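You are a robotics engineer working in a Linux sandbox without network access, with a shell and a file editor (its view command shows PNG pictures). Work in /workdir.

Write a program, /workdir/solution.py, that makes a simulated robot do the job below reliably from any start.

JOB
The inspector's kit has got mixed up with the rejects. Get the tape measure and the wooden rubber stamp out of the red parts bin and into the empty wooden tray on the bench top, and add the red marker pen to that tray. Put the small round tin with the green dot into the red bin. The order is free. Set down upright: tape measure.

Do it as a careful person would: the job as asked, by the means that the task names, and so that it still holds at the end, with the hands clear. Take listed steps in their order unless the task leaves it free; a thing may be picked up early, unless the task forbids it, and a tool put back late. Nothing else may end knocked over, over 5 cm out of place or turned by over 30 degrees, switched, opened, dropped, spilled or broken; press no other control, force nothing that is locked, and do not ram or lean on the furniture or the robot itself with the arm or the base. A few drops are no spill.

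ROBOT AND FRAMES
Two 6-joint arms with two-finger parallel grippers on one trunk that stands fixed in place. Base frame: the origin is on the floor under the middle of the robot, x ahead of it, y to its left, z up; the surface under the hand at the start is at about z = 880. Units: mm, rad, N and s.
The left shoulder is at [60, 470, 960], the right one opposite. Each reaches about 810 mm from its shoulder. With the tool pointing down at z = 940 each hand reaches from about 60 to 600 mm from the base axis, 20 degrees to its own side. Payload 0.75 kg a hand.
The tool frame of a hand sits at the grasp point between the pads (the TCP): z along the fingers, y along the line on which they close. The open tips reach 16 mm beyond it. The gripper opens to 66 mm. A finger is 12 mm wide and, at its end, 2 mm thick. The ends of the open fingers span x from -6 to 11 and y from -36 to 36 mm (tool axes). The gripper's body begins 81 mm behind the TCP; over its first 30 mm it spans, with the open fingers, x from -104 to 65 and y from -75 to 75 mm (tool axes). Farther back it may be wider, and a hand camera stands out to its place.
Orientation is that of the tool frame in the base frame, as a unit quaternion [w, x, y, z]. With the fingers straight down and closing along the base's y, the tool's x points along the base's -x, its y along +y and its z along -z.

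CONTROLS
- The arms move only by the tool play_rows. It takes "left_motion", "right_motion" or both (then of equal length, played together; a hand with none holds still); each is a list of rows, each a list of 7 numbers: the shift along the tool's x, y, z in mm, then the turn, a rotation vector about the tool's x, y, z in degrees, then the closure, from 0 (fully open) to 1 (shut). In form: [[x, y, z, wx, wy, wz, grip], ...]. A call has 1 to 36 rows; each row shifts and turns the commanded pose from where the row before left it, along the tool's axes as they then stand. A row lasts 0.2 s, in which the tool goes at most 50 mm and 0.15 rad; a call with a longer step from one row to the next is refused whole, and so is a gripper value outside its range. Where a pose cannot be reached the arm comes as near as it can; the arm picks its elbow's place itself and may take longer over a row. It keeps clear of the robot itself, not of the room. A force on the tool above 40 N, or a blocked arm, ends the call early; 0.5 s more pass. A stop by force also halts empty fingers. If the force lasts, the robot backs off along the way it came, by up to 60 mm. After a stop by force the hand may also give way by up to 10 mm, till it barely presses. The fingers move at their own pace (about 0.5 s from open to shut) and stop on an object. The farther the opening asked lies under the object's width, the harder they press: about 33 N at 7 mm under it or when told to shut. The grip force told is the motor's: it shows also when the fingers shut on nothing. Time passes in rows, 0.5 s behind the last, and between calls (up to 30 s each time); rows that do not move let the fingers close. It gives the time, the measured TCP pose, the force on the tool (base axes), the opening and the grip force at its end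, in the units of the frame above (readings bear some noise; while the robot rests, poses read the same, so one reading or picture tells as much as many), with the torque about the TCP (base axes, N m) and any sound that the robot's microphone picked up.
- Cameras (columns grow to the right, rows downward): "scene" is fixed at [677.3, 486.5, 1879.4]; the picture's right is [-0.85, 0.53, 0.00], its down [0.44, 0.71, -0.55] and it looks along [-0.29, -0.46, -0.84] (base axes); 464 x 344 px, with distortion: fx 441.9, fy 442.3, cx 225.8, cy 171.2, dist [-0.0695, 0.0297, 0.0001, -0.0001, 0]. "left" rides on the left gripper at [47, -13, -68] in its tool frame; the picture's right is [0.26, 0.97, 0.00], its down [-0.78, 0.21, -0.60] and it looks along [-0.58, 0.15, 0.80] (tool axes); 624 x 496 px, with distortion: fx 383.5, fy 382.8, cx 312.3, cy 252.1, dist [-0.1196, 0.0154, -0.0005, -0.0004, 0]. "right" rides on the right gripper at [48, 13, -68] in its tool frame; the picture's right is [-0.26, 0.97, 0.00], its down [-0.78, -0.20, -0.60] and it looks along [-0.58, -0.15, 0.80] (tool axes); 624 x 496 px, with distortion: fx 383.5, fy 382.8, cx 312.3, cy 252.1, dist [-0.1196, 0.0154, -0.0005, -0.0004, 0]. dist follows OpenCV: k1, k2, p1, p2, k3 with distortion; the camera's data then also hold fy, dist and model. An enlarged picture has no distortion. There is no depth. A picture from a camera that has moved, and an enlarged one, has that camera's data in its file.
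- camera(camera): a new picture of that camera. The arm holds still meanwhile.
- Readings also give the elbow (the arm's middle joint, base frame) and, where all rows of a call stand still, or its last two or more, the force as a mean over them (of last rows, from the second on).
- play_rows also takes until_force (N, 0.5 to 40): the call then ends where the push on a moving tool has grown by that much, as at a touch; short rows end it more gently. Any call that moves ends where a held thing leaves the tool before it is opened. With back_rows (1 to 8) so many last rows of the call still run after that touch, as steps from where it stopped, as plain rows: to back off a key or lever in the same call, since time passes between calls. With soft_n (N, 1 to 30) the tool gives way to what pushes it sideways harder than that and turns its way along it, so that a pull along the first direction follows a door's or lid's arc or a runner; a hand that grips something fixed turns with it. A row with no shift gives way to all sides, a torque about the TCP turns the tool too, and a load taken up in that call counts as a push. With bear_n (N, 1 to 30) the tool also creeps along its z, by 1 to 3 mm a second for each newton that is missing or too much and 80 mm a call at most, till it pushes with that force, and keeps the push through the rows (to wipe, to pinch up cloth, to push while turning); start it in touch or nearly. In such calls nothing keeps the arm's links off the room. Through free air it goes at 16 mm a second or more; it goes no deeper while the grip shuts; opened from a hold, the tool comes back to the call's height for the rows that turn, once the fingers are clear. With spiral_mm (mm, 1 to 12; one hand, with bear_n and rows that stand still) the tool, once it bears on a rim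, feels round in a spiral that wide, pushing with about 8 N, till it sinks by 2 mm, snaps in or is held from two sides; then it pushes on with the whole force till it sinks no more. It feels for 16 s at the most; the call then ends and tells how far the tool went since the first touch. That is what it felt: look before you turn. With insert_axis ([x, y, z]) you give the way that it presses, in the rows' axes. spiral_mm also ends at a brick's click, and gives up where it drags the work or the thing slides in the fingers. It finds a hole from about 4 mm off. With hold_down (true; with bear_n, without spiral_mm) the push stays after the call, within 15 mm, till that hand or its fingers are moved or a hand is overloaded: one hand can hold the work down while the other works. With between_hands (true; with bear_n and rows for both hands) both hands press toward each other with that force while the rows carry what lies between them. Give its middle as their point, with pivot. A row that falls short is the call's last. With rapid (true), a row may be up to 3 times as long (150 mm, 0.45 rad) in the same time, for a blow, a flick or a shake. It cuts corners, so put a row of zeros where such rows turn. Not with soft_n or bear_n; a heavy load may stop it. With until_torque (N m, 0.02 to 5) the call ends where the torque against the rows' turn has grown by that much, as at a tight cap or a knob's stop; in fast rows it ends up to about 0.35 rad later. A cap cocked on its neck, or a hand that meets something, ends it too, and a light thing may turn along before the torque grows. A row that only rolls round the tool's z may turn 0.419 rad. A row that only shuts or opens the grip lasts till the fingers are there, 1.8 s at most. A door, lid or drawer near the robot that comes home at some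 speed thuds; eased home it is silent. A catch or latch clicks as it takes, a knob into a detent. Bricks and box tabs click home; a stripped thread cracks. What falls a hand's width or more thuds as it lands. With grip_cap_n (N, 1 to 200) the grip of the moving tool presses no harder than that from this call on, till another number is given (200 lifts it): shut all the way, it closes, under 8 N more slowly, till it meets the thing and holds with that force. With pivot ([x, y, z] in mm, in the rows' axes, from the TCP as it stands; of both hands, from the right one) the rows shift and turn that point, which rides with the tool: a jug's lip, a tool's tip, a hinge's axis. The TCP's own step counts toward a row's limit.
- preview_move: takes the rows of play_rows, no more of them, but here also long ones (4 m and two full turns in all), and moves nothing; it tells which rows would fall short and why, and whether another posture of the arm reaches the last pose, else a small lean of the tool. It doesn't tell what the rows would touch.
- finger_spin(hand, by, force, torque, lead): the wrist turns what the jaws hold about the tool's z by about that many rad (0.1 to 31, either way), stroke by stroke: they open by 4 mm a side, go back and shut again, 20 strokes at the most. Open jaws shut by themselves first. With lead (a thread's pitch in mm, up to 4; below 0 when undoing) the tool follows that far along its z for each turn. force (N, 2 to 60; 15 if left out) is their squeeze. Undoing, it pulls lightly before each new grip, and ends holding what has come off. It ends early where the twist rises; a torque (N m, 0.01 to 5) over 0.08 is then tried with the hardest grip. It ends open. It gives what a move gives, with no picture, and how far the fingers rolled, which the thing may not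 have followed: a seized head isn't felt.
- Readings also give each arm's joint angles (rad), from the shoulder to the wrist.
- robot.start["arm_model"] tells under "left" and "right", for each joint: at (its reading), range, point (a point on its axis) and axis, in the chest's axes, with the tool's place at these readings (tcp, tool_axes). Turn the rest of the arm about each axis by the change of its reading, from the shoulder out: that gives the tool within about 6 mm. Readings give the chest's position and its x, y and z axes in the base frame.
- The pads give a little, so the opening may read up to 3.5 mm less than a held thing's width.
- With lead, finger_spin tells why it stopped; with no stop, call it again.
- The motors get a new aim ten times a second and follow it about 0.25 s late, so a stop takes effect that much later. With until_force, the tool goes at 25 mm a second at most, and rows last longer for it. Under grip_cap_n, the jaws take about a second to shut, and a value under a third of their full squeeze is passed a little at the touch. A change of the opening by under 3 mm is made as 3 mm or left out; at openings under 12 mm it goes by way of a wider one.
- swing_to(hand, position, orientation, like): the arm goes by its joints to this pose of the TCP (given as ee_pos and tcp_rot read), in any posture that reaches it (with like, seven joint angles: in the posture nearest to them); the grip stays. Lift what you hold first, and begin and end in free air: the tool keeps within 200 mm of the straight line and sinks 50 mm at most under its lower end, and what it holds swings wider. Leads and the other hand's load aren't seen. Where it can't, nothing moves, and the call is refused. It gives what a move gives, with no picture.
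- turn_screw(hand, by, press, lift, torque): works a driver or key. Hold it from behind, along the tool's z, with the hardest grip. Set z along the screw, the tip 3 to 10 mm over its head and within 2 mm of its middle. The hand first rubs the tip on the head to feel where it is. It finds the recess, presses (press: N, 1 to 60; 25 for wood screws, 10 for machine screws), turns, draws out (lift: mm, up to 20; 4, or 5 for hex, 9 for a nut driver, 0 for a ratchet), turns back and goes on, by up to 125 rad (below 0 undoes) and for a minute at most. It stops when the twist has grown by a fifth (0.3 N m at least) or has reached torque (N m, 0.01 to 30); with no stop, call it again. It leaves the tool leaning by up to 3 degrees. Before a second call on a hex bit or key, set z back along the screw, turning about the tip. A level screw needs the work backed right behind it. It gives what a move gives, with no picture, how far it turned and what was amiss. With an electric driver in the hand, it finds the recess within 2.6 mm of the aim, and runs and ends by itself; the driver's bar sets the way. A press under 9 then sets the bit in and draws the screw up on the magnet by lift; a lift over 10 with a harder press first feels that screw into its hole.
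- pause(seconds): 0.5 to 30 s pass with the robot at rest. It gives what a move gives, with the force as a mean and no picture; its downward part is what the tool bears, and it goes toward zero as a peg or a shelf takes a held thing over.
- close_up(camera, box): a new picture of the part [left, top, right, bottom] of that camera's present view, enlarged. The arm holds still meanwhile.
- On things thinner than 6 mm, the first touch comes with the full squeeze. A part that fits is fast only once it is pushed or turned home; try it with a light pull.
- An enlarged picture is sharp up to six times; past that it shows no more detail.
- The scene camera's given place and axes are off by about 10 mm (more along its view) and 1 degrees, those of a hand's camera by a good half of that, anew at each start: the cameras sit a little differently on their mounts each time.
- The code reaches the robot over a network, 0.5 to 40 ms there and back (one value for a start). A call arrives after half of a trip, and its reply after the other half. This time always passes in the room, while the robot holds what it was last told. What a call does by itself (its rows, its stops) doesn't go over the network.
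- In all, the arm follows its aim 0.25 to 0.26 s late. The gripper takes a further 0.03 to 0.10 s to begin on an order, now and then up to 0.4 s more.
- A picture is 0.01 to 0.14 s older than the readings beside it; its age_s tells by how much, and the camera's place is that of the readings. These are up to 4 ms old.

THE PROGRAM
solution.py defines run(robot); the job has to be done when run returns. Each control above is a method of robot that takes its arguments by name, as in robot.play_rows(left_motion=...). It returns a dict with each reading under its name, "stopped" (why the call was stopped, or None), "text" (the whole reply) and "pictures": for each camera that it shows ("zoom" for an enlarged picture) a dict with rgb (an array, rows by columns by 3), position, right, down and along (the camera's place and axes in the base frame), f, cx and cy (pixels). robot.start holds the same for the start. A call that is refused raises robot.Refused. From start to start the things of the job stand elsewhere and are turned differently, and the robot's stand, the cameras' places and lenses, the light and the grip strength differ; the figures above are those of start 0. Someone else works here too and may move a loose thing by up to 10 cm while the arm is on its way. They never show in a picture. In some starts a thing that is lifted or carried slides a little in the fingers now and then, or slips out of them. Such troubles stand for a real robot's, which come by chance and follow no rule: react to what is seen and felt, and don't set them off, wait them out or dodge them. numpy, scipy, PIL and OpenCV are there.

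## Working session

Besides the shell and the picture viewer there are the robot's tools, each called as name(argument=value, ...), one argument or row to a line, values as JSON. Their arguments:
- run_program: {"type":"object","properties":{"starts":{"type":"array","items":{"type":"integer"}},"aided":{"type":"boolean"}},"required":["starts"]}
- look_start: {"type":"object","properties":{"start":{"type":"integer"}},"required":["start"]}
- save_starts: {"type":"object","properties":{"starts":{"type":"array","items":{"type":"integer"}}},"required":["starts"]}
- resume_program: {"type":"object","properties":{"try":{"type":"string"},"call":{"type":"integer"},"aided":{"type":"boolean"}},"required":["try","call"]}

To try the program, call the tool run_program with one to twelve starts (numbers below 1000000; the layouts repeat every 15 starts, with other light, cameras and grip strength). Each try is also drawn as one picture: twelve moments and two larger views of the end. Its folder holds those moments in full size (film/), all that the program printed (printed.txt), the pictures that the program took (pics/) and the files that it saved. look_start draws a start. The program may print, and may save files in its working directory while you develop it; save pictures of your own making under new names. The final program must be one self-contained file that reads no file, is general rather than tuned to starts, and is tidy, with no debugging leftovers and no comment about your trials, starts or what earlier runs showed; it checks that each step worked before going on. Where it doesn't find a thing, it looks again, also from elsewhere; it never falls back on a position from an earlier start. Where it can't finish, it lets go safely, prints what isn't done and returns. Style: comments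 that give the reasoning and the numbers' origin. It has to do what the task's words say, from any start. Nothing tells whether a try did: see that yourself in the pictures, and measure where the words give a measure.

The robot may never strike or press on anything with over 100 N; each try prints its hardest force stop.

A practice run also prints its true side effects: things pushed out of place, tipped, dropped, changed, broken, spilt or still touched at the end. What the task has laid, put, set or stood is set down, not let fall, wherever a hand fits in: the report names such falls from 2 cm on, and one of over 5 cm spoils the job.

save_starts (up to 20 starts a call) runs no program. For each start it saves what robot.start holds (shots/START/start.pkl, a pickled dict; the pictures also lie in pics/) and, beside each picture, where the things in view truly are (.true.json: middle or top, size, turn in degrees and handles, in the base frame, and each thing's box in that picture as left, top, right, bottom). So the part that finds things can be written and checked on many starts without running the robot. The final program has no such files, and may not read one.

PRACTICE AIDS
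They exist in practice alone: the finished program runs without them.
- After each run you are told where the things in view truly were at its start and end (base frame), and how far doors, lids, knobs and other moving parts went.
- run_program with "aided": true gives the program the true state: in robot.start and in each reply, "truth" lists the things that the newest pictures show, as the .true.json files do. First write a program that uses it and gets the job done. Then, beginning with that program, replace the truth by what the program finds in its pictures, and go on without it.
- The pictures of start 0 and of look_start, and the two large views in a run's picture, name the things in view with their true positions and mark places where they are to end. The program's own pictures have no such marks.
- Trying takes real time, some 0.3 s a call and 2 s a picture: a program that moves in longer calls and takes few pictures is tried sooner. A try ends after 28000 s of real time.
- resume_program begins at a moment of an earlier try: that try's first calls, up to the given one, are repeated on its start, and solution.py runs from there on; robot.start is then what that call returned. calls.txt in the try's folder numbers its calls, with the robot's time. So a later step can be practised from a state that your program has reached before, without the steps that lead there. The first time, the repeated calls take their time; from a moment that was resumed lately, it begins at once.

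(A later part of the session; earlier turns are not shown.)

View /workdir/viz/lefts.png

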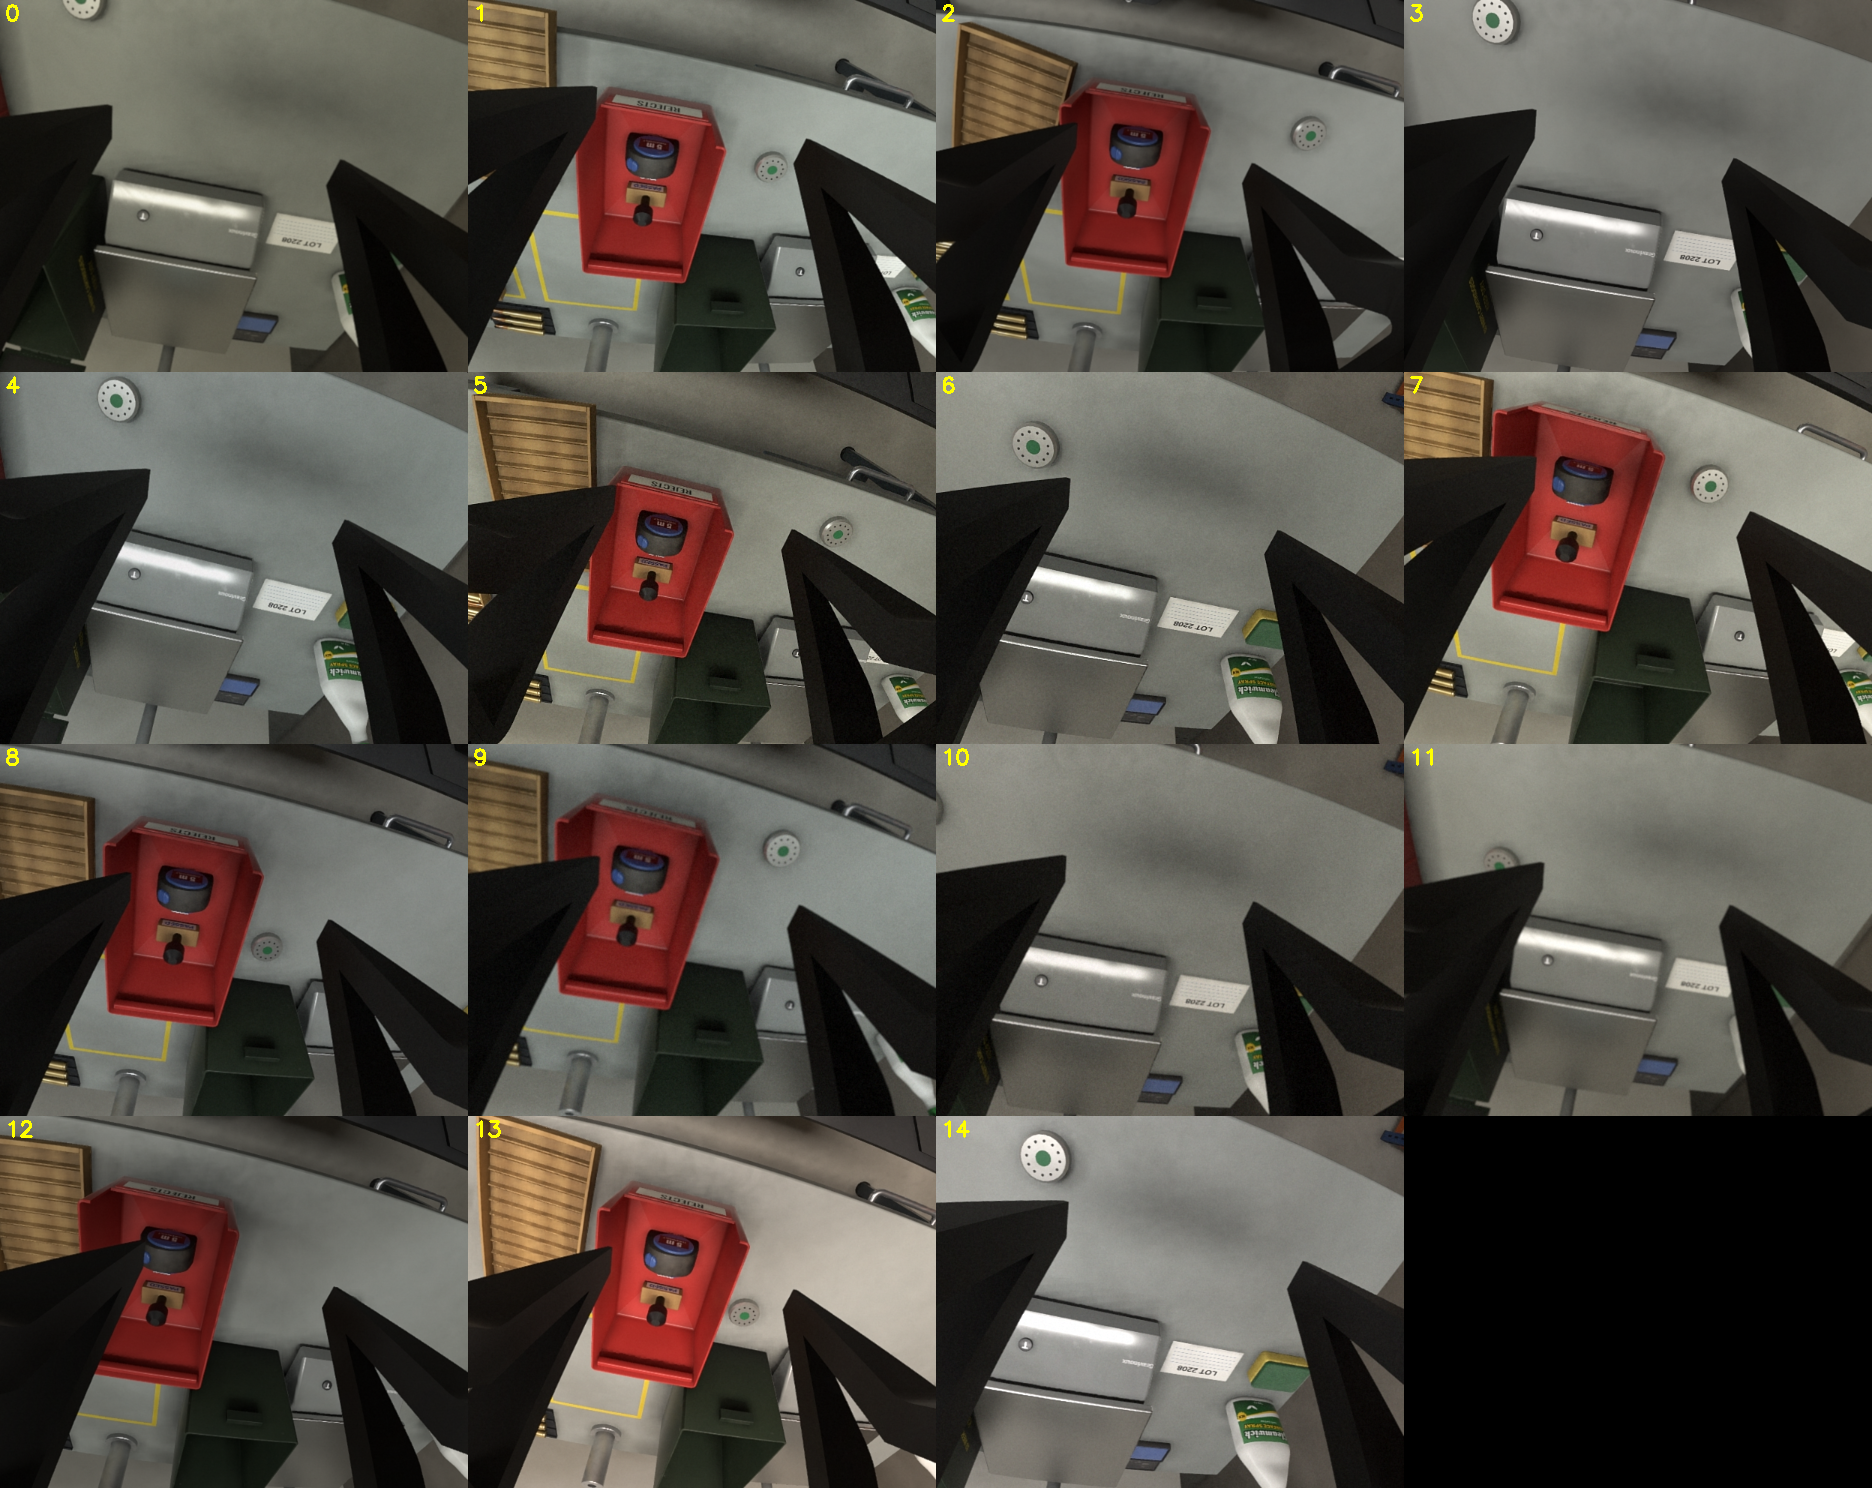

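look_start(
  start=9,
)

```text
time: 0.0
left_ee_pos: [251.2, 145.0, 1192.2]
left_tcp_rot: [-0.003, 0.001, 1.0, 0.003]
left_contact_force: [0.4, -0.1, 1.2]
left_moment: [0.09, 0.06, 0.0]
left_finger_gap: 66.0
left_finger_force: 0.1
left_joint angles: [1.038, 0.204, 0.0, 0.84, 0.0, 2.107, 1.037]
left_elbow: [121.2, 367.1, 1241.9]
right_ee_pos: [265.1, -118.3, 1190.7]
right_tcp_rot: [-0.002, 0.0, 1.0, -0.004]
right_contact_force: [0.1, 0.2, 0.3]
right_moment: [-0.04, 0.03, -0.01]
right_finger_gap: 66.0
right_finger_force: 0.1
right_joint angles: [1.044, 0.368, 0.0, 0.593, 0.0, 2.192, 1.042]
right_elbow: [141.9, -329.0, 1218.9]
chest position: [0.1, -0.1, 960.1]
chest axes: [[1.0, -0.0002, 0.0], [0.0002, 1.0, 0.0], [0.0, 0.0, 1.0]]
pictures: runs/002_start9/pics/000_scene.png, runs/002_start9/pics/000_right.png, runs/002_start9/pics/000_left.png
```

```bash
cd /workdir; cat > solution.py <<'EOF'
import numpy as np, pickle, os, sys
from scipy.spatial.transform import Rotation as Rot
def R_of(q): return Rot.from_quat([q[1],q[2],q[3],q[0]]).as_matrix()
def run(robot):
    print(os.getcwd(), os.listdir('.'), os.path.exists('/workdir/shots'))
    print([a for a in dir(robot) if not a.startswith('_')])
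    log=[]
    def show(tag,r):
        print('==',tag, r['time'], r['stopped'], r['right_ee_pos'], r['right_tcp_rot'], r['right_contact_force'], list(r.get('pictures',{})))
        log.append((tag,r))
    r=robot.start; show('start',r)
    r=robot.close_up(camera='scene', box=[235,0,335,110]); print(r['text']); show('zoom',r)
    for k in range(3):
        r=robot.play_rows(right_motion=[[0,0,0,0,0,0,0]]); show('zero',r)
    print(r['text'])
    r=robot.play_rows(right_motion=[[0,0,20,0,0,0,0]]*3); show('down60',r)
    r=robot.play_rows(right_motion=[[0,0,0,0,0,0,0]]); show('zero',r)
    r=robot.play_rows(right_motion=[[-20,0,0,0,0,0,0]]*4); show('fwd80',r)
    r=robot.play_rows(right_motion=[[0,0,0,0,0,0,0]]); show('zero',r)
    r=robot.camera(camera='right'); show('cam',r)
    r=robot.play_rows(right_motion=[[0,0,0,0,0,15,0]]*6); show('roll90',r)
    r=robot.camera(camera='scene'); show('cam',r)
    r=robot.close_up(camera='scene', box=[60,30,220,160]); show('zoom',r)
    r=robot.close_up(camera='scene', box=[120,200,220,310]); show('zoom',r)
    r=robot.close_up(camera='scene', box=[220,175,320,310]); show('zoom',r)
    r=robot.camera(camera='right'); show('cam',r)
    r=robot.preview_move(right_motion=[[0,0,400,0,0,0,0]]); print(r)
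    r=robot.play_rows(right_motion=[[0,0,0,0,0,0,1]]); show('shut',r)
    r=robot.camera(camera='right'); show('cam',r)
    pickle.dump(log,open('log.pkl','wb'))
EOF
```

```text
(no output)
```

run_program(
  starts=[9],
  aided=true,
)

```text
start 9: the program crashed; ended at 0 s after 1 calls; force stops 0; side effects: none; picture: runs/003_start9/film.png
truly, at the start (base frame, mm): tape measure middle [380.0, 120.0, 917.0], turned -90.0 degrees; wooden tray top [420.0, -80.0, 884.0], turned -90.0 degrees; rubber stamp middle [465.0, 120.0, 923.0], turned -90.0 degrees; marker pen middle [355.0, -263.0, 889.0], turned -64.0 degrees; green-dot desiccant tin middle [315.0, 301.0, 887.0], turned -176.0 degrees; reject bin middle [420.0, 120.0, 942.0], turned -90.0 degrees; empty wooden tray middle [420.0, -80.0, 893.0], turned -90.0 degrees
truly, at the end (base frame, mm): tape measure middle [380.0, 120.0, 917.0], turned -90.0 degrees; wooden tray top [420.0, -80.0, 884.0], turned -90.0 degrees; rubber stamp middle [465.0, 120.0, 923.0], turned -90.0 degrees; marker pen middle [355.0, -263.0, 889.0], turned -64.0 degrees; green-dot desiccant tin middle [315.0, 301.0, 887.0], turned -176.0 degrees; reject bin middle [420.0, 120.0, 942.0], turned -90.0 degrees; empty wooden tray middle [420.0, -80.0, 893.0], turned -90.0 degrees
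/workdir/runs/003_start9 ['.link', 'solution.py', 'printed.txt', 'pics'] True
['Refused', 'start']
== start 0.0 None [265.1, -118.3, 1190.7] [-0.002, 0.0, 1.0, -0.004] [0.1, 0.2, 0.3] ['scene', 'right', 'left']
3.09 times; it has an f, cx and cy of its own
Traceback (most recent call last):
  File "solution.py", line 12, in run
    r=robot.close_up(camera='scene', box=[235,0,335,110]); print(r['text']); show('zoom',r)
                                                                             ~~~~^^^^^^^^^^
  File "solution.py", line 9, in show
    print('==',tag, r['time'], r['stopped'], r['right_ee_pos'], r['right_tcp_rot'], r['right_contact_force'], list(r.get('pictures',{})))
                    ~^^^^^^^^
KeyError: 'time'
```

```bash
cd /workdir; sed -i "s/print('==',tag, r\['time'\].*/print('==',tag, [r.get(k) for k in ['time','stopped','right_ee_pos','right_tcp_rot','right_contact_force']], list(r.get('pictures',{})), 'truth' in r)/" solution.py; sed -i "/os.getcwd/d; /dir(robot)/d" solution.py; grep -n "==" solution.py
```

```text
7:        print('==',tag, [r.get(k) for k in ['time','stopped','right_ee_pos','right_tcp_rot','right_contact_force']], list(r.get('pictures',{})), 'truth' in r)
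```

run_program(
  starts=[9],
  aided=true,
)

```text
start 9: the program ran to its end; ended at 9 s after 18 calls; force stops 0; side effects: none; picture: runs/004_start9/film.png
truly, at the start (base frame, mm): tape measure middle [380.0, 120.0, 917.0], turned -90.0 degrees; wooden tray top [420.0, -80.0, 884.0], turned -90.0 degrees; rubber stamp middle [465.0, 120.0, 923.0], turned -90.0 degrees; marker pen middle [355.0, -263.0, 889.0], turned -64.0 degrees; green-dot desiccant tin middle [315.0, 301.0, 887.0], turned -176.0 degrees; reject bin middle [420.0, 120.0, 942.0], turned -90.0 degrees; empty wooden tray middle [420.0, -80.0, 893.0], turned -90.0 degrees
truly, at the end (base frame, mm): tape measure middle [380.0, 120.0, 917.0], turned -90.0 degrees; wooden tray top [420.0, -80.0, 884.0], turned -90.0 degrees; rubber stamp middle [465.0, 120.0, 923.0], turned -90.0 degrees; marker pen middle [355.0, -263.0, 889.0], turned -64.0 degrees; green-dot desiccant tin middle [315.0, 301.0, 887.0], turned -176.0 degrees; empty wooden tray middle [420.0, -80.0, 893.0], turned -90.0 degrees; reject bin middle [420.0, 120.0, 942.0], turned -90.0 degrees; brass cartridge middle [592.0, -250.0, 897.0], turned 3.0 degrees; brass cartridge middle [614.0, -250.0, 897.0], turned 3.0 degrees; metal frame middle [700.0, -250.0, 1045.0], turned -90.0 degrees; brass cartridge middle [635.0, -250.0, 897.0], turned 3.0 degrees; brass cartridge middle [657.0, -250.0, 897.0], turned 3.0 degrees; brass cartridge middle [678.0, -250.0, 897.0], turned 3.0 degrees; brass cartridge middle [700.0, -250.0, 897.0], turned 3.0 degrees; full wooden tray middle [700.0, -250.0, 897.0], turned -90.0 degrees
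m'] True
== cam [None, None, None, None, None] ['right'] True
{'stopped': None, 'text': 'every row is in reach', 'every row is in reach': '', 'truth': [{'name': 'tape measure', 'centre': [380.0, 120.0, 917.0], 'size': [72.0, 32.0, 67.0], 'yaw': -90.0, 'tilt': 1, 'foot_top_z': [884.0, 951.0]}, {'name': 'wooden tray', 'top': [420.0, -80.0, 884.0], 'size': [136.0, 236.0], 'yaw': -90.0}, {'name': 'rubber stamp', 'centre': [465.0, 120.0, 923.0], 'size': [62.0, 30.0, 78.0], 'yaw': -90.0, 'tilt': 0, 'foot_top_z': [884.0, 962.0]}, {'name': 'marker pen', 'centre': [355.0, -263.0, 889.0], 'size': [135.0, 20.0, 18.0], 'yaw': -64.0, 'tilt': 0, 'foot_top_z': [880.0, 898.0]}, {'name': 'green-dot desiccant tin', 'centre': [315.0, 301.0, 887.0], 'size': [52.0, 52.0, 14.0], 'yaw': -176.0, 'tilt': 0, 'foot_top_z': [880.0, 894.0]}, {'name': 'empty wooden tray', 'centre': [420.0, -80.0, 893.0], 'size': [146.0, 250.0, 27.0], 'yaw': -90.0, 'tilt': 0, 'foot_top_z': [880.0, 907.0]}, {'name': 'reject bin', 'centre': [420.0, 120.0, 942.0], 'size': [150.0, 235.0, 125.0], 'yaw': -90.0, 'tilt': 0, 'foot_top_z': [880.0, 1005.0], 'handles': [[306.0, 120.0, 945.0]]}, {'name': 'brass cartridge', 'centre': [592.0, -250.0, 897.0], 'size': [20.0, 20.0, 136.0], 'yaw': 3.0, 'tilt': 91, 'foot_top_z': [884.0, 910.0]}, {'name': 'brass cartridge', 'centre': [614.0, -250.0, 897.0], 'size': [20.0, 20.0, 136.0], 'yaw': 3.0, 'tilt': 91, 'foot_top_z': [884.0, 910.0]}, {'name': 'metal frame', 'centre': [700.0, -250.0, 1045.0], 'size': [164.0, 132.0, 330.0], 'yaw': -90.0, 'tilt': 0, 'foot_top_z': [880.0, 1210.0]}, {'name': 'brass cartridge', 'centre': [635.0, -250.0, 897.0], 'size': [20.0, 20.0, 136.0], 'yaw': 3.0, 'tilt': 91, 'foot_top_z': [884.0, 910.0]}, {'name': 'brass cartridge', 'centre': [657.0, -250.0, 897.0],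 'size': [20.0, 20.0, 136.0], 'yaw': 3.0, 'tilt': 91, 'foot_top_z': [884.0, 910.0]}, {'name': 'brass cartridge', 'centre': [678.0, -250.0, 897.0], 'size': [20.0, 20.0, 136.0], 'yaw': 3.0, 'tilt': 91, 'foot_top_z': [884.0, 910.0]}, {'name': 'brass cartridge', 'centre': [700.0, -250.0, 897.0], 'size': [20.0, 20.0, 136.0], 'yaw': 3.0, 'tilt': 91, 'foot_top_z': [884.0, 910.0]}, {'name': 'full wooden tray', 'centre': [700.0, -250.0, 897.0], 'size': [146.0, 250.0, 27.0], 'yaw': -90.0, 'tilt': 0, 'foot_top_z': [884.0, 911.0]}], 'pictures': {}}
== shut [9.2, None, [344.4, -118.8, 1133.1], [0.0, 0.707, 0.708, -0.004], [-9.3, -12.5, -10.4]] [] True
== cam [None, None, None, None, None] ['right'] True
```

```bash
cd /workdir/runs/004_start9; cut -c1-250 printed.txt | head -50; ls pics; cat calls.txt | cut -c1-200; cat pics/*zoom*.json | head -c 600
```

```text
== start [0.0, None, [265.1, -118.3, 1190.7], [-0.002, 0.0, 1.0, -0.004], [0.1, 0.2, 0.3]] ['scene', 'right', 'left'] True
3.09 times; it has an f, cx and cy of its own
== zoom [None, None, None, None, None] ['zoom'] True
== zero [0.8, None, [265.1, -118.2, 1190.5], [-0.003, 0.0, 1.0, -0.005], [7.2, 11.8, 14.2]] [] True
== zero [1.5, None, [265.2, -118.2, 1190.4], [-0.003, 0.0, 1.0, -0.005], [6.6, 11.3, 14.0]] [] True
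== zero [2.2, None, [265.2, -118.2, 1190.3], [-0.003, 0.0, 1.0, -0.005], [-1.1, -2.4, -2.4]] [] True
time: 2.2
left_ee_pos: [251.2, 145.1, 1192.3]
left_tcp_rot: [-0.002, 0.001, 1.0, 0.003]
left_contact_force: [-0.6, 0.4, -2.8]
left_mean force: [-1.26, 0.82, -1.95]
left_moment: [-0.02, -0.05, 0.02]
left_finger_gap: 66.0
left_finger_force: 0.0
left_joint angles: [1.038, 0.204, 0.0, 0.84, 0.0, 2.107, 1.037]
left_elbow: [121.2, 367.1, 1241.9]
right_ee_pos: [265.2, -118.2, 1190.3]
right_tcp_rot: [-0.003, 0.0, 1.0, -0.005]
right_contact_force: [-1.1, -2.4, -2.4]
right_mean force: [5.16, 9.12, 10.45]
right_moment: [0.07, -0.12, -0.04]
right_finger_gap: 66.0
right_finger_force: 0.0
right_joint angles: [1.042, 0.368, 0.0, 0.595, 0.0, 2.19, 1.042]
right_elbow: [141.9, -329.0, 1218.9]
right joints allow a turn about the tool's z of: [1.92, -4.014]
chest position: [0.1, -0.1, 960.1]
chest axes: [[1.0, 0.0, 0.0], [0.0, 1.0, 0.0], [0.0, 0.0, 1.0]]
== down60 [3.4, None, [267.3, -115.3, 1125.2], [-0.008, 0.001, 1.0, -0.013], [10.9, 18.5, 12.2]] [] True
== zero [4.1, None, [267.0, -115.8, 1124.7], [-0.008, 0.001, 1.0, -0.013], [12.1, 18.6, 11.7]] [] True
== fwd80 [5.5, None, [341.9, -120.8, 1133.0], [-0.002, 0.001, 1.0, -0.003], [-15.3, -18.8, -16.2]] [] True
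== zero [6.2, None, [342.8, -120.3, 1133.2], [-0.002, 0.001, 1.0, -0.003], [-16.0, -18.5, -17.6]] [] True
== cam [None, None, None, None, None] ['right'] True
== roll90 [7.9, None, [344.7, -118.4, 1133.0], [0.0, 0.703, 0.711, -0.002], [-9.5, -11.7, -8.7]] [] True
== cam [None, None, None, None, None] ['scene'] True
== zoom [None, None, None, None, None] ['zoom'] True
== zoom [None, None, None, None, None] ['zoom'] True
== zoom [None, None, None, None, None] ['zoom'] True
== cam [None, None, None, None, None] ['right'] True
{'stopped': None, 'text': 'every row is in reach', 'every row is in reach': '', 'truth': [{'name': 'tape measure', 'centre': [380.0, 120.0, 917.0], 'size': [72.0, 32.0, 67.0], 'yaw': -90.0, 'tilt': 1, 'foot_top_z': [884.0, 951.0]}, {'name': 'wooden t
== shut [9.2, None, [344.4, -118.8, 1133.1], [0.0, 0.707, 0.708, -0.004], [-9.3, -12.5, -10.4]] [] True
== cam [None, None, None, None, None] ['right'] True
000_left.json
000_left.png
000_right.json
000_right.png
000_scene.json
000_scene.png
001_zoom.json
001_zoom.png
010_right.json
010_right.png
012_scene.json
012_scene.png
013_zoom.json
013_zoom.png
014_zoom.json
014_zoom.png
015_zoom.json
015_zoom.png
016_right.json
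016_right.png
019_right.json
019_right.png
1 0.1 s close_up
2 0.8 s play_rows
3 1.5 s play_rows
4 2.2 s play_rows
5 3.4 s play_rows
6 4.1 s play_rows
7 5.5 s play_rows
8 6.2 s play_rows
9 6.2 s camera
10 7.9 s play_rows
11 8.0 s camera
12 8.0 s close_up
13 8.0 s close_up
14 8.1 s close_up
15 8.1 s camera
16 8.1 s preview_move
17 9.2 s play_rows
18 9.3 s camera
{"position": [1044.8, 59.7, 1536.9], "right": [-0.0522, 0.9986, 0.0], "down": [0.5572, 0.0291, -0.8298], "along": [-0.8287, -0.0433, -0.558], "f": 1257.1, "cx": 46.1, "cy": 537.1, "age_s": 0.117}{"position": [1044.8, 59.7, 1536.9], "right": [-0.0522, 0.9986, 0.0], "down": [0.5572, 0.0291, -0.8298], "along": [-0.8287, -0.0433, -0.558], "f": 1069.3, "cx": 461.4, "cy": 377.4, "age_s": 0.102}{"position": [1044.8, 59.7, 1536.9], "right": [-0.0522, 0.9986, 0.0], "down": [0.5572, 0.0291, -0.8298], "along": [-0.8287, -0.0433, -0.558], "f": 1268.7, "cx": 407.9, "cy": -89.8, "age_s": 0.099}{"position": 
```

```bash
cd /workdir/runs/004_start9/pics; python3 -c "
import cv2, numpy as np
ims=[cv2.imread(f) for f in ['001_zoom.png','013_zoom.png','014_zoom.png','015_zoom.png']]
print([i.shape for i in ims])
H=max(i.shape[0] for i in ims)
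g=np.hstack([np.pad(i,((0,H-i.shape[0]),(0,0),(0,0))) for i in ims])
g=(255*(g/255.)**0.6).astype(np.uint8)
cv2.imwrite('/workdir/viz/a.png',cv2.resize(g,None,fx=1.3,fy=1.3,interpolation=cv2.INTER_CUBIC))
ims=[cv2.imread(f) for f in ['010_right.png','016_right.png','019_right.png']]
cv2.imwrite('/workdir/viz/b.png',np.hstack(ims))
"
```

```text
[(348, 464, 3), (348, 464, 3), (348, 464, 3), (348, 464, 3)]
```

View /workdir/viz/a.png

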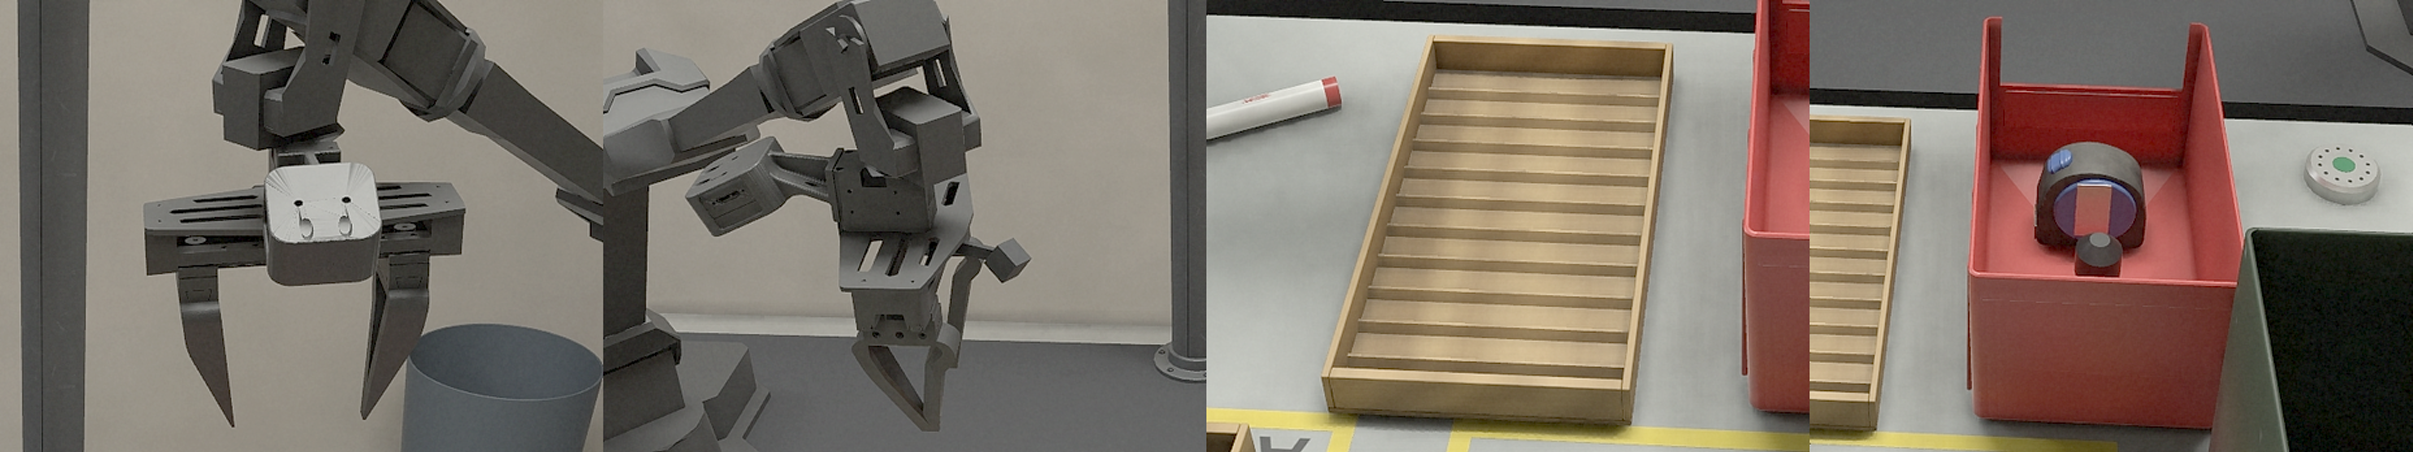

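View /workdir/viz/b.png

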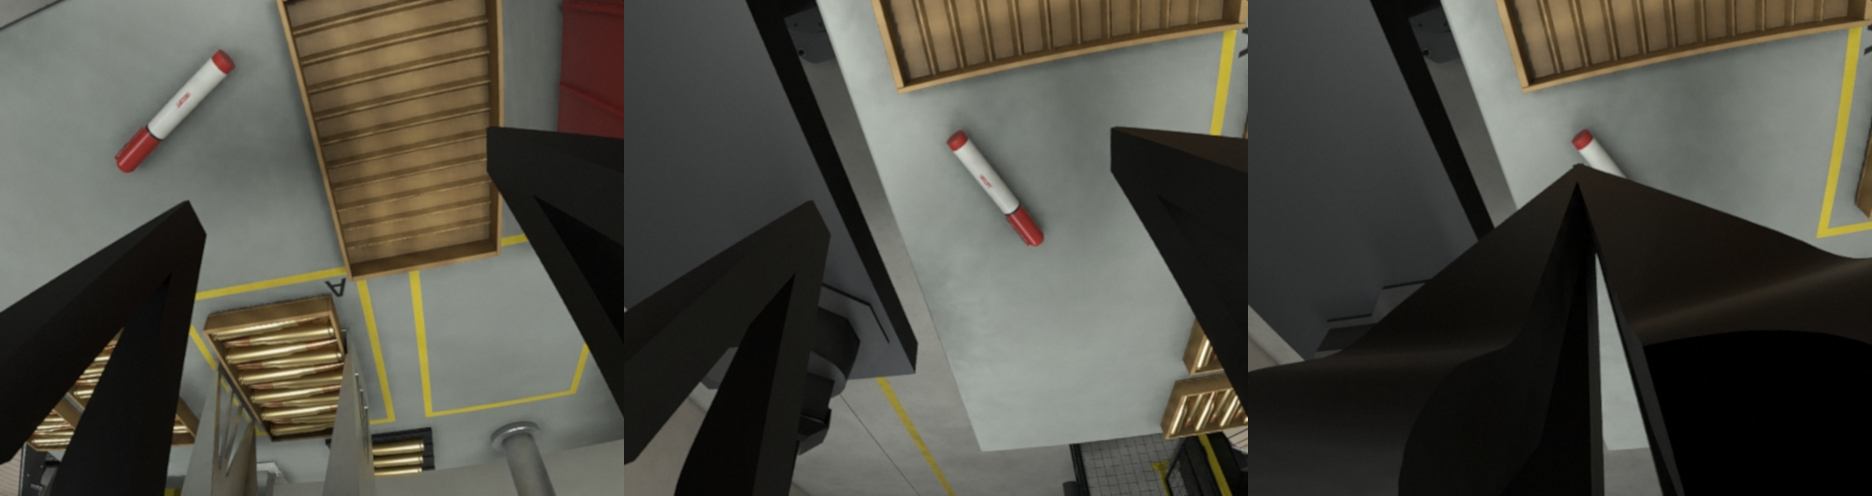

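```bash
mkdir -p /workdir/dev; cd /workdir; cat > dev/lib.py <<'EOF'
import numpy as np, pickle, cv2
from scipy.spatial.transform import Rotation as Rot
def R_of(q): return Rot.from_quat([q[1],q[2],q[3],q[0]]).as_matrix()
def rv(v): return Rot.from_rotvec(v).as_matrix()
def logR(R): return Rot.from_matrix(R).as_rotvec()
DOWN=np.array([[-1.,0,0],[0,1,0],[0,0,-1]])
def Rz(d): return rv([0,0,np.radians(d)])
def tool(yaw=0,lean=0,toward=0):
    """yaw: direction in which the tool's -x (D405 side) points; fingers lean toward azimuth `toward`"""
    a=np.radians(toward)
    return rv(np.radians(lean)*np.array([np.sin(a),-np.cos(a),0]))@Rz(yaw)@DOWN
class Dev:
    def __init__(s,robot):
        s.r=robot; s.last=robot.start; s.log=[('start',robot.start,None)]
        s.cmd={h:(np.array(s.last[h+'_ee_pos']),R_of(s.last[h+'_tcp_rot'])) for h in('left','right')}
        s.grip={'left':0,'right':0}
    def rows(s,h,p,R,step=35,turn=0.13,grip=None):
        p0,R0=s.cmd[h]; p=np.array(p,float); w=logR(R0.T@R)
        n=max(1,int(np.ceil(max(np.linalg.norm(p-p0)/step,np.linalg.norm(w)/turn))))
        g=s.grip[h] if grip is None else grip
        out=[];Rk=R0
        for k in range(n):
            out.append([*map(float,Rk.T@(p-p0)/n),*map(float,np.degrees(w/n)),g]); Rk=Rk@rv(w/n)
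        return out
    def move(s,h,p=None,R=None,step=35,turn=0.13,grip=None,tag='move',rest=0,**kw):
        p=s.cmd[h][0] if p is None else np.array(p,float); R=s.cmd[h][1] if R is None else R
        rows=s.rows(h,p,R,step,turn,grip)
        if grip is not None: s.grip[h]=grip
        rows+=[[0,0,0,0,0,0,s.grip[h]]]*rest
        for k in range(0,len(rows),36):
            r=s.r.play_rows(**{h+'_motion':rows[k:k+36]},**kw)
            if r['stopped']: break
        s.cmd[h]=(p,R); s.last=r; s.log.append((tag,r,(h,p,R)))
        if r['stopped']: print(tag,'STOP',r['stopped'])
        return r
    def pic(s,c,tag='pic'):
        r=s.r.camera(camera=c); s.log.append((tag,{**s.last,**r},c)); return r
    def zoom(s,c,box,tag='zoom'):
        r=s.r.close_up(camera=c,box=[int(b) for b in box]); s.log.append((tag,{**s.last,**r},c)); return r
    def save(s): pickle.dump(s.log,open('log.pkl','wb'))
def camR(p): return np.stack([p['right'],p['down'],p['along']],1)
def project(pic,P,R=None,t=None):
    R=camR(pic) if R is None else R; t=np.array(pic['position']) if t is None else t
    c=(np.atleast_2d(P)-t)@R; x=c[:,0]/c[:,2]; y=c[:,1]/c[:,2]
    k1,k2,p1,p2,k3=pic.get('dist',[0]*5); r2=x*x+y*y; d=1+r2*(k1+r2*(k2+r2*k3))
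    return np.stack([pic['f']*(x*d+2*p1*x*y+p2*(r2+2*x*x))+pic['cx'],pic.get('fy',pic['f'])*(y*d+p1*(r2+2*y*y)+2*p2*x*y)+pic['cy']],1)
def truth(r,name,key='centre'):
    for t in r['truth']:
        if t['name']==name and key in t: return t
EOF
cat > solution.py <<'EOF'
import sys; sys.path.insert(0,'/workdir/dev')
from lib import *
def run(robot):
    d=Dev(robot); sc=robot.start['pictures']['scene']
    d.move('left',[300,400,1190],tool())
    P=np.array([400,-200,1100.]); 
    ray=sc['position']-(P+[-40,0,80]); ray/=np.linalg.norm(ray)
    z=np.array([0,0,-1.]); z-=ray*(z@ray); z/=np.linalg.norm(z)
    x=-ray; R=np.stack([x,np.cross(z,x),z],1)
    for roll,g in ((0,0),(0,0.5),(90,0.0),(-90,0)):
        d.move('right',P,R@Rz(roll),grip=g,rest=3)
        u=project(sc,P-85*z)[0]
        d.zoom('scene',[u[0]-75,u[1]-56,u[0]+75,u[1]+56])
    d.move('right',[330,-250,1150],tool(),grip=0)
    # views of tray and bin
    for p,R in [([330,-200,1120],tool(30)),([330,-120,1100],tool(0)),([330,-100,1050],tool(0)),([380,-200,1080],tool(90)),([400,-160,1030],tool(90)),([400,-100,1080],tool(90,20,90)),([330,-50,1120],tool(60,20,60)),([330,-120,1100],tool(0)),([400,-60,1080],tool(-60)),([400,-250,1020],tool(45)),([300,-250,1000],tool(45))]:
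        d.move('right',p,R); d.pic('right')
    d.move('right',[300,-400,1150],tool())
    for p,R in [([300,200,1150],tool(-20)),([330,150,1120],tool(0)),([380,200,1100],tool(-90)),([380,150,1100],tool(-90,20,-90)),([380,120,1060],tool(-90,10,-90)),([400,120,1100],tool(-45,20,-45)),([380,0,1090],tool(-60,30,-60)),([330,150,1120],tool(0)),([380,120,1100],tool(90,20,-90)),([380,120,1050],tool(90,20,-90)),([350,0,1090],tool(120,25,-60)),([300,300,1100],tool(0)),([300,300,1000],tool(-45))]:
        d.move('left',p,R); d.pic('left')
    d.save()
EOF
```

```text
(no output)
```

run_program(
  starts=[9],
  aided=true,
)

```text
start 9: the program ran to its end; ended at 68 s after 59 calls; force stops 0; side effects: none; picture: runs/005_start9/film.png
truly, at the start (base frame, mm): tape measure middle [380.0, 120.0, 917.0], turned -90.0 degrees; wooden tray top [420.0, -80.0, 884.0], turned -90.0 degrees; rubber stamp middle [465.0, 120.0, 923.0], turned -90.0 degrees; marker pen middle [355.0, -263.0, 889.0], turned -64.0 degrees; green-dot desiccant tin middle [315.0, 301.0, 887.0], turned -176.0 degrees; reject bin middle [420.0, 120.0, 942.0], turned -90.0 degrees; empty wooden tray middle [420.0, -80.0, 893.0], turned -90.0 degrees
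truly, at the end (base frame, mm): tape measure middle [380.0, 120.0, 917.0], turned -90.0 degrees; wooden tray top [420.0, -80.0, 884.0], turned -90.0 degrees; rubber stamp middle [465.0, 120.0, 923.0], turned -90.0 degrees; marker pen middle [355.0, -263.0, 889.0], turned -64.0 degrees; green-dot desiccant tin middle [315.0, 301.0, 887.0], turned -176.0 degrees; reject bin middle [420.0, 120.0, 942.0], turned -90.0 degrees; bench scale tare button middle [562.0, 420.0, 944.0], slid to -0.0 (shut 0.0, open 2.0); brass cartridge middle [592.0, -510.0, 893.0], turned 3.0 degrees; brass cartridge middle [613.0, -510.0, 893.0], turned 3.0 degrees; brass cartridge middle [592.0, -250.0, 897.0], turned 3.0 degrees; metal frame middle [700.0, -250.0, 1045.0], turned -90.0 degrees; brass cartridge middle [635.0, -510.0, 893.0], turned 3.0 degrees; brass cartridge middle [657.0, -510.0, 893.0], turned 3.0 degrees; lot 2208 steel can middle [696.0, 260.0, 971.0], turned 90.0 degrees; brass cartridge middle [635.0, -250.0, 897.0], turned 3.0 degrees; brass cartridge middle [614.0, -250.0, 897.0], turned 3.0 degrees
truly, parts that move: bench scale tare button slides from 0 (shut) to 2 (open) mm: -0 at the start, -0 to -0 on the way, -0 at the end; right bench drawer slides from 0 (shut) to 360 (open) mm: 0 at the start, 0 to 0 on the way, 0 at the end; left bench drawer slides from 0 (shut) to 360 (open) mm: 0 at the start, 0 to 0 on the way, 0 at the end
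```

```bash
cd /workdir; cat > dev/a1.py <<'EOF'
import sys; sys.path.insert(0,'/workdir/dev')
from lib import *
L=pickle.load(open('runs/005_start9/log.pkl','rb'))
for tag,r,x in L:
    if tag=='move':
        h,p,R=x; Rm=R_of(r[h+'_tcp_rot'])
        print(h[0],p,'err',np.round(r[h+'_ee_pos']-p,1),'rot',np.round(np.degrees(logR(Rm@R.T)),1),'F',r[h+'_contact_force'], r[h+'_finger_gap'])
print([t for tag,r,x in L for t in r.get('truth',[]) if 'can' in t['name']][0])
ims=[]
for tag,r,x in L:
    if tag=='zoom':
        pic=r['pictures']['zoom']; im=(255*(pic['rgb'][:,:,::-1]/255.)**0.6).astype(np.uint8); S=2
        im=cv2.resize(im,None,fx=S,fy=S,interpolation=cv2.INTER_CUBIC)
        p=np.array(r['right_ee_pos']);R=R_of(r['right_tcp_rot'])
        k=len(ims); ax=1 if k<2 else 0
        for a in range(-120,121,20):
            A=np.zeros((2,3));A[:,ax]=a;A[:,2]=[20,-180]; u=(project(pic,p+A@R.T)+.5)*S-.5
            cv2.line(im,tuple(u[0].astype(int)),tuple(u[1].astype(int)),(0,255,255) if a else (0,0,255),1); cv2.putText(im,str(a),tuple(u[0].astype(int)+[-10,14]),0,.45,(0,0,255),1)
        for a in range(-180,21,20):
            A=np.zeros((2,3));A[:,2]=a;A[:,ax]=[-120,120]; u=(project(pic,p+A@R.T)+.5)*S-.5
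            cv2.line(im,tuple(u[0].astype(int)),tuple(u[1].astype(int)),(0,255,255) if a else (0,0,255),1); cv2.putText(im,str(a),tuple(u[0].astype(int)+[2,-2]),0,.45,(0,0,255),1)
        ims.append(im)
cv2.imwrite('viz/a.png',np.vstack([np.hstack(ims[:2]),np.hstack(ims[2:])]))
EOF
python3 dev/a1.py
```

```text
l [ 300.  400. 1190.] err [ 3.8  0.4 -1.6] rot [-0.2  1.   0. ] F [13.3, -3.7, 13.4] 66.0
r [ 400. -200. 1100.] err [ 1.9  1.8 -7.2] rot [-0.4  1.1 -0. ] F [11.0, 12.4, 7.3] 66.0
r [ 400. -200. 1100.] err [ 2.4  1.1 -7.7] rot [-0.6  1.   0.1] F [10.5, 9.6, 5.2] 33.0
r [ 400. -200. 1100.] err [ 1.5  0.8 -7. ] rot [-0.4  0.9  0.2] F [10.8, 9.2, 4.4] 66.0
r [ 400. -200. 1100.] err [ 1.2  0.4 -6.4] rot [-0.5  1.  -0. ] F [5.9, 7.3, 1.2] 66.0
r [ 330. -250. 1150.] err [ 0.5 -0.6 -3.6] rot [-0.3  0.6  0.5] F [-4.6, -2.2, -7.1] 66.0
r [ 330. -200. 1120.] err [-2.4 -4.4  0.7] rot [-0.1  0.6 -0.6] F [-10.8, -11.6, -9.7] 66.0
r [ 330. -120. 1100.] err [ 0.4 -1.8  1.5] rot [0.  0.2 0.3] F [-12.6, -16.8, -12.2] 66.0
r [ 330. -100. 1050.] err [ 2.  -1.2  8. ] rot [ 0.5 -0.1  0.2] F [3.7, 3.2, 7.2] 66.0
r [ 380. -200. 1080.] err [ 3.5  1.8 -9. ] rot [-0.4  0.7 -0.5] F [14.4, 14.2, 6.2] 66.0
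r [ 400. -160. 1030.] err [ 0.4 -3.3  0.9] rot [-0.2  0.3 -0.2] F [-12.8, -12.3, -5.8] 66.0
r [ 400. -100. 1080.] err [-2.2 -1.8 -4.3] rot [-1.1  0.8  0.1] F [-11.0, -8.9, -8.5] 66.0
r [ 330.  -50. 1120.] err [  2.6   0.7 -15.5] rot [-1.7  1.1  0.2] F [-0.8, -3.1, -10.7] 66.0
r [ 330. -120. 1100.] err [-1.1 -0.5  2.2] rot [ 0.2 -0.1  0.6] F [-13.5, -16.0, -13.4] 66.0
r [ 400.  -60. 1080.] err [-17.6 -14.2   5.9] rot [ 0.1  0.1 14.9] F [-8.0, -10.3, -3.7] 66.0
r [ 400. -250. 1020.] err [30.9 -8.5 -4.8] rot [-0.2  1.4 14.2] F [16.7, 11.1, 4.7] 66.0
r [ 300. -250. 1000.] err [ 38.  -33.4  -0.8] rot [-0.   1.  14.5] F [12.3, 7.4, 4.1] 66.0
r [ 300. -400. 1150.] err [ 70.3 -30.8   1. ] rot [ 0.9  0.2 14.9] F [-12.8, -1.5, -12.5] 66.0
l [ 300.  200. 1150.] err [-3.5  5.5  3.8] rot [0.  0.2 0.4] F [-11.5, 12.4, -14.1] 66.0
l [ 330.  150. 1120.] err [-1.4  4.9  2.4] rot [ 0.   0.1 -0.1] F [-13.3, 15.1, -12.6] 66.0
l [ 380.  200. 1100.] err [ 0.7 -1.  -2.3] rot [0.1 0.2 0.4] F [12.6, -10.6, 10.2] 66.0
l [ 380.  150. 1100.] err [  1.2  -0.8 -10.4] rot [1.4 1.2 0. ] F [17.2, -15.2, 9.1] 66.0
l [ 380.  120. 1060.] err [-2.1  3.   2.9] rot [-0.4  0.   0.4] F [-14.7, 14.6, -10.7] 66.0
l [ 400.  120. 1100.] err [  3.8  -0.8 -13.2] rot [ 1.4  1.4 -0.1] F [13.1, -12.9, 5.8] 66.0
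l [ 380.    0. 1090.] err [ 0.6  3.4 -0.2] rot [0.4 0.4 0.5] F [-13.9, 18.8, -8.7] 66.0
l [ 330.  150. 1120.] err [ 4.2 -5.1 -9.8] rot [ 0.7  0.3 -0.3] F [15.8, -19.4, 11.1] 66.0
l [ 380.  120. 1100.] err [  3.7  -1.2 -10.2] rot [ 0.9  1.3 -0.2] F [19.4, -16.6, 10.0] 66.0
l [ 380.  120. 1050.] err [ 3.4 -0.4 -8.6] rot [0.9 1.2 0.3] F [18.1, -16.1, 5.7] 66.0
l [ 350.    0. 1090.] err [ 2.4  9.3 -0.6] rot [ 0.   0.3 -1.6] F [-12.7, 20.7, -12.4] 66.0
l [ 300.  300. 1100.] err [15.6  4.7 -5. ] rot [ 0.   0.8 -1.6] F [13.8, -9.6, 6.8] 66.0
l [ 300.  300. 1000.] err [11.2  9.4  3.7] rot [-0.2  0.2 -1.3] F [5.4, -2.5, 7.7] 66.0
{'name': 'green-dot desiccant tin', 'centre': [315.0, 301.0, 887.0], 'size': [52.0, 52.0, 14.0], 'yaw': -176.0, 'tilt': 0, 'foot_top_z': [880.0, 894.0]}
```

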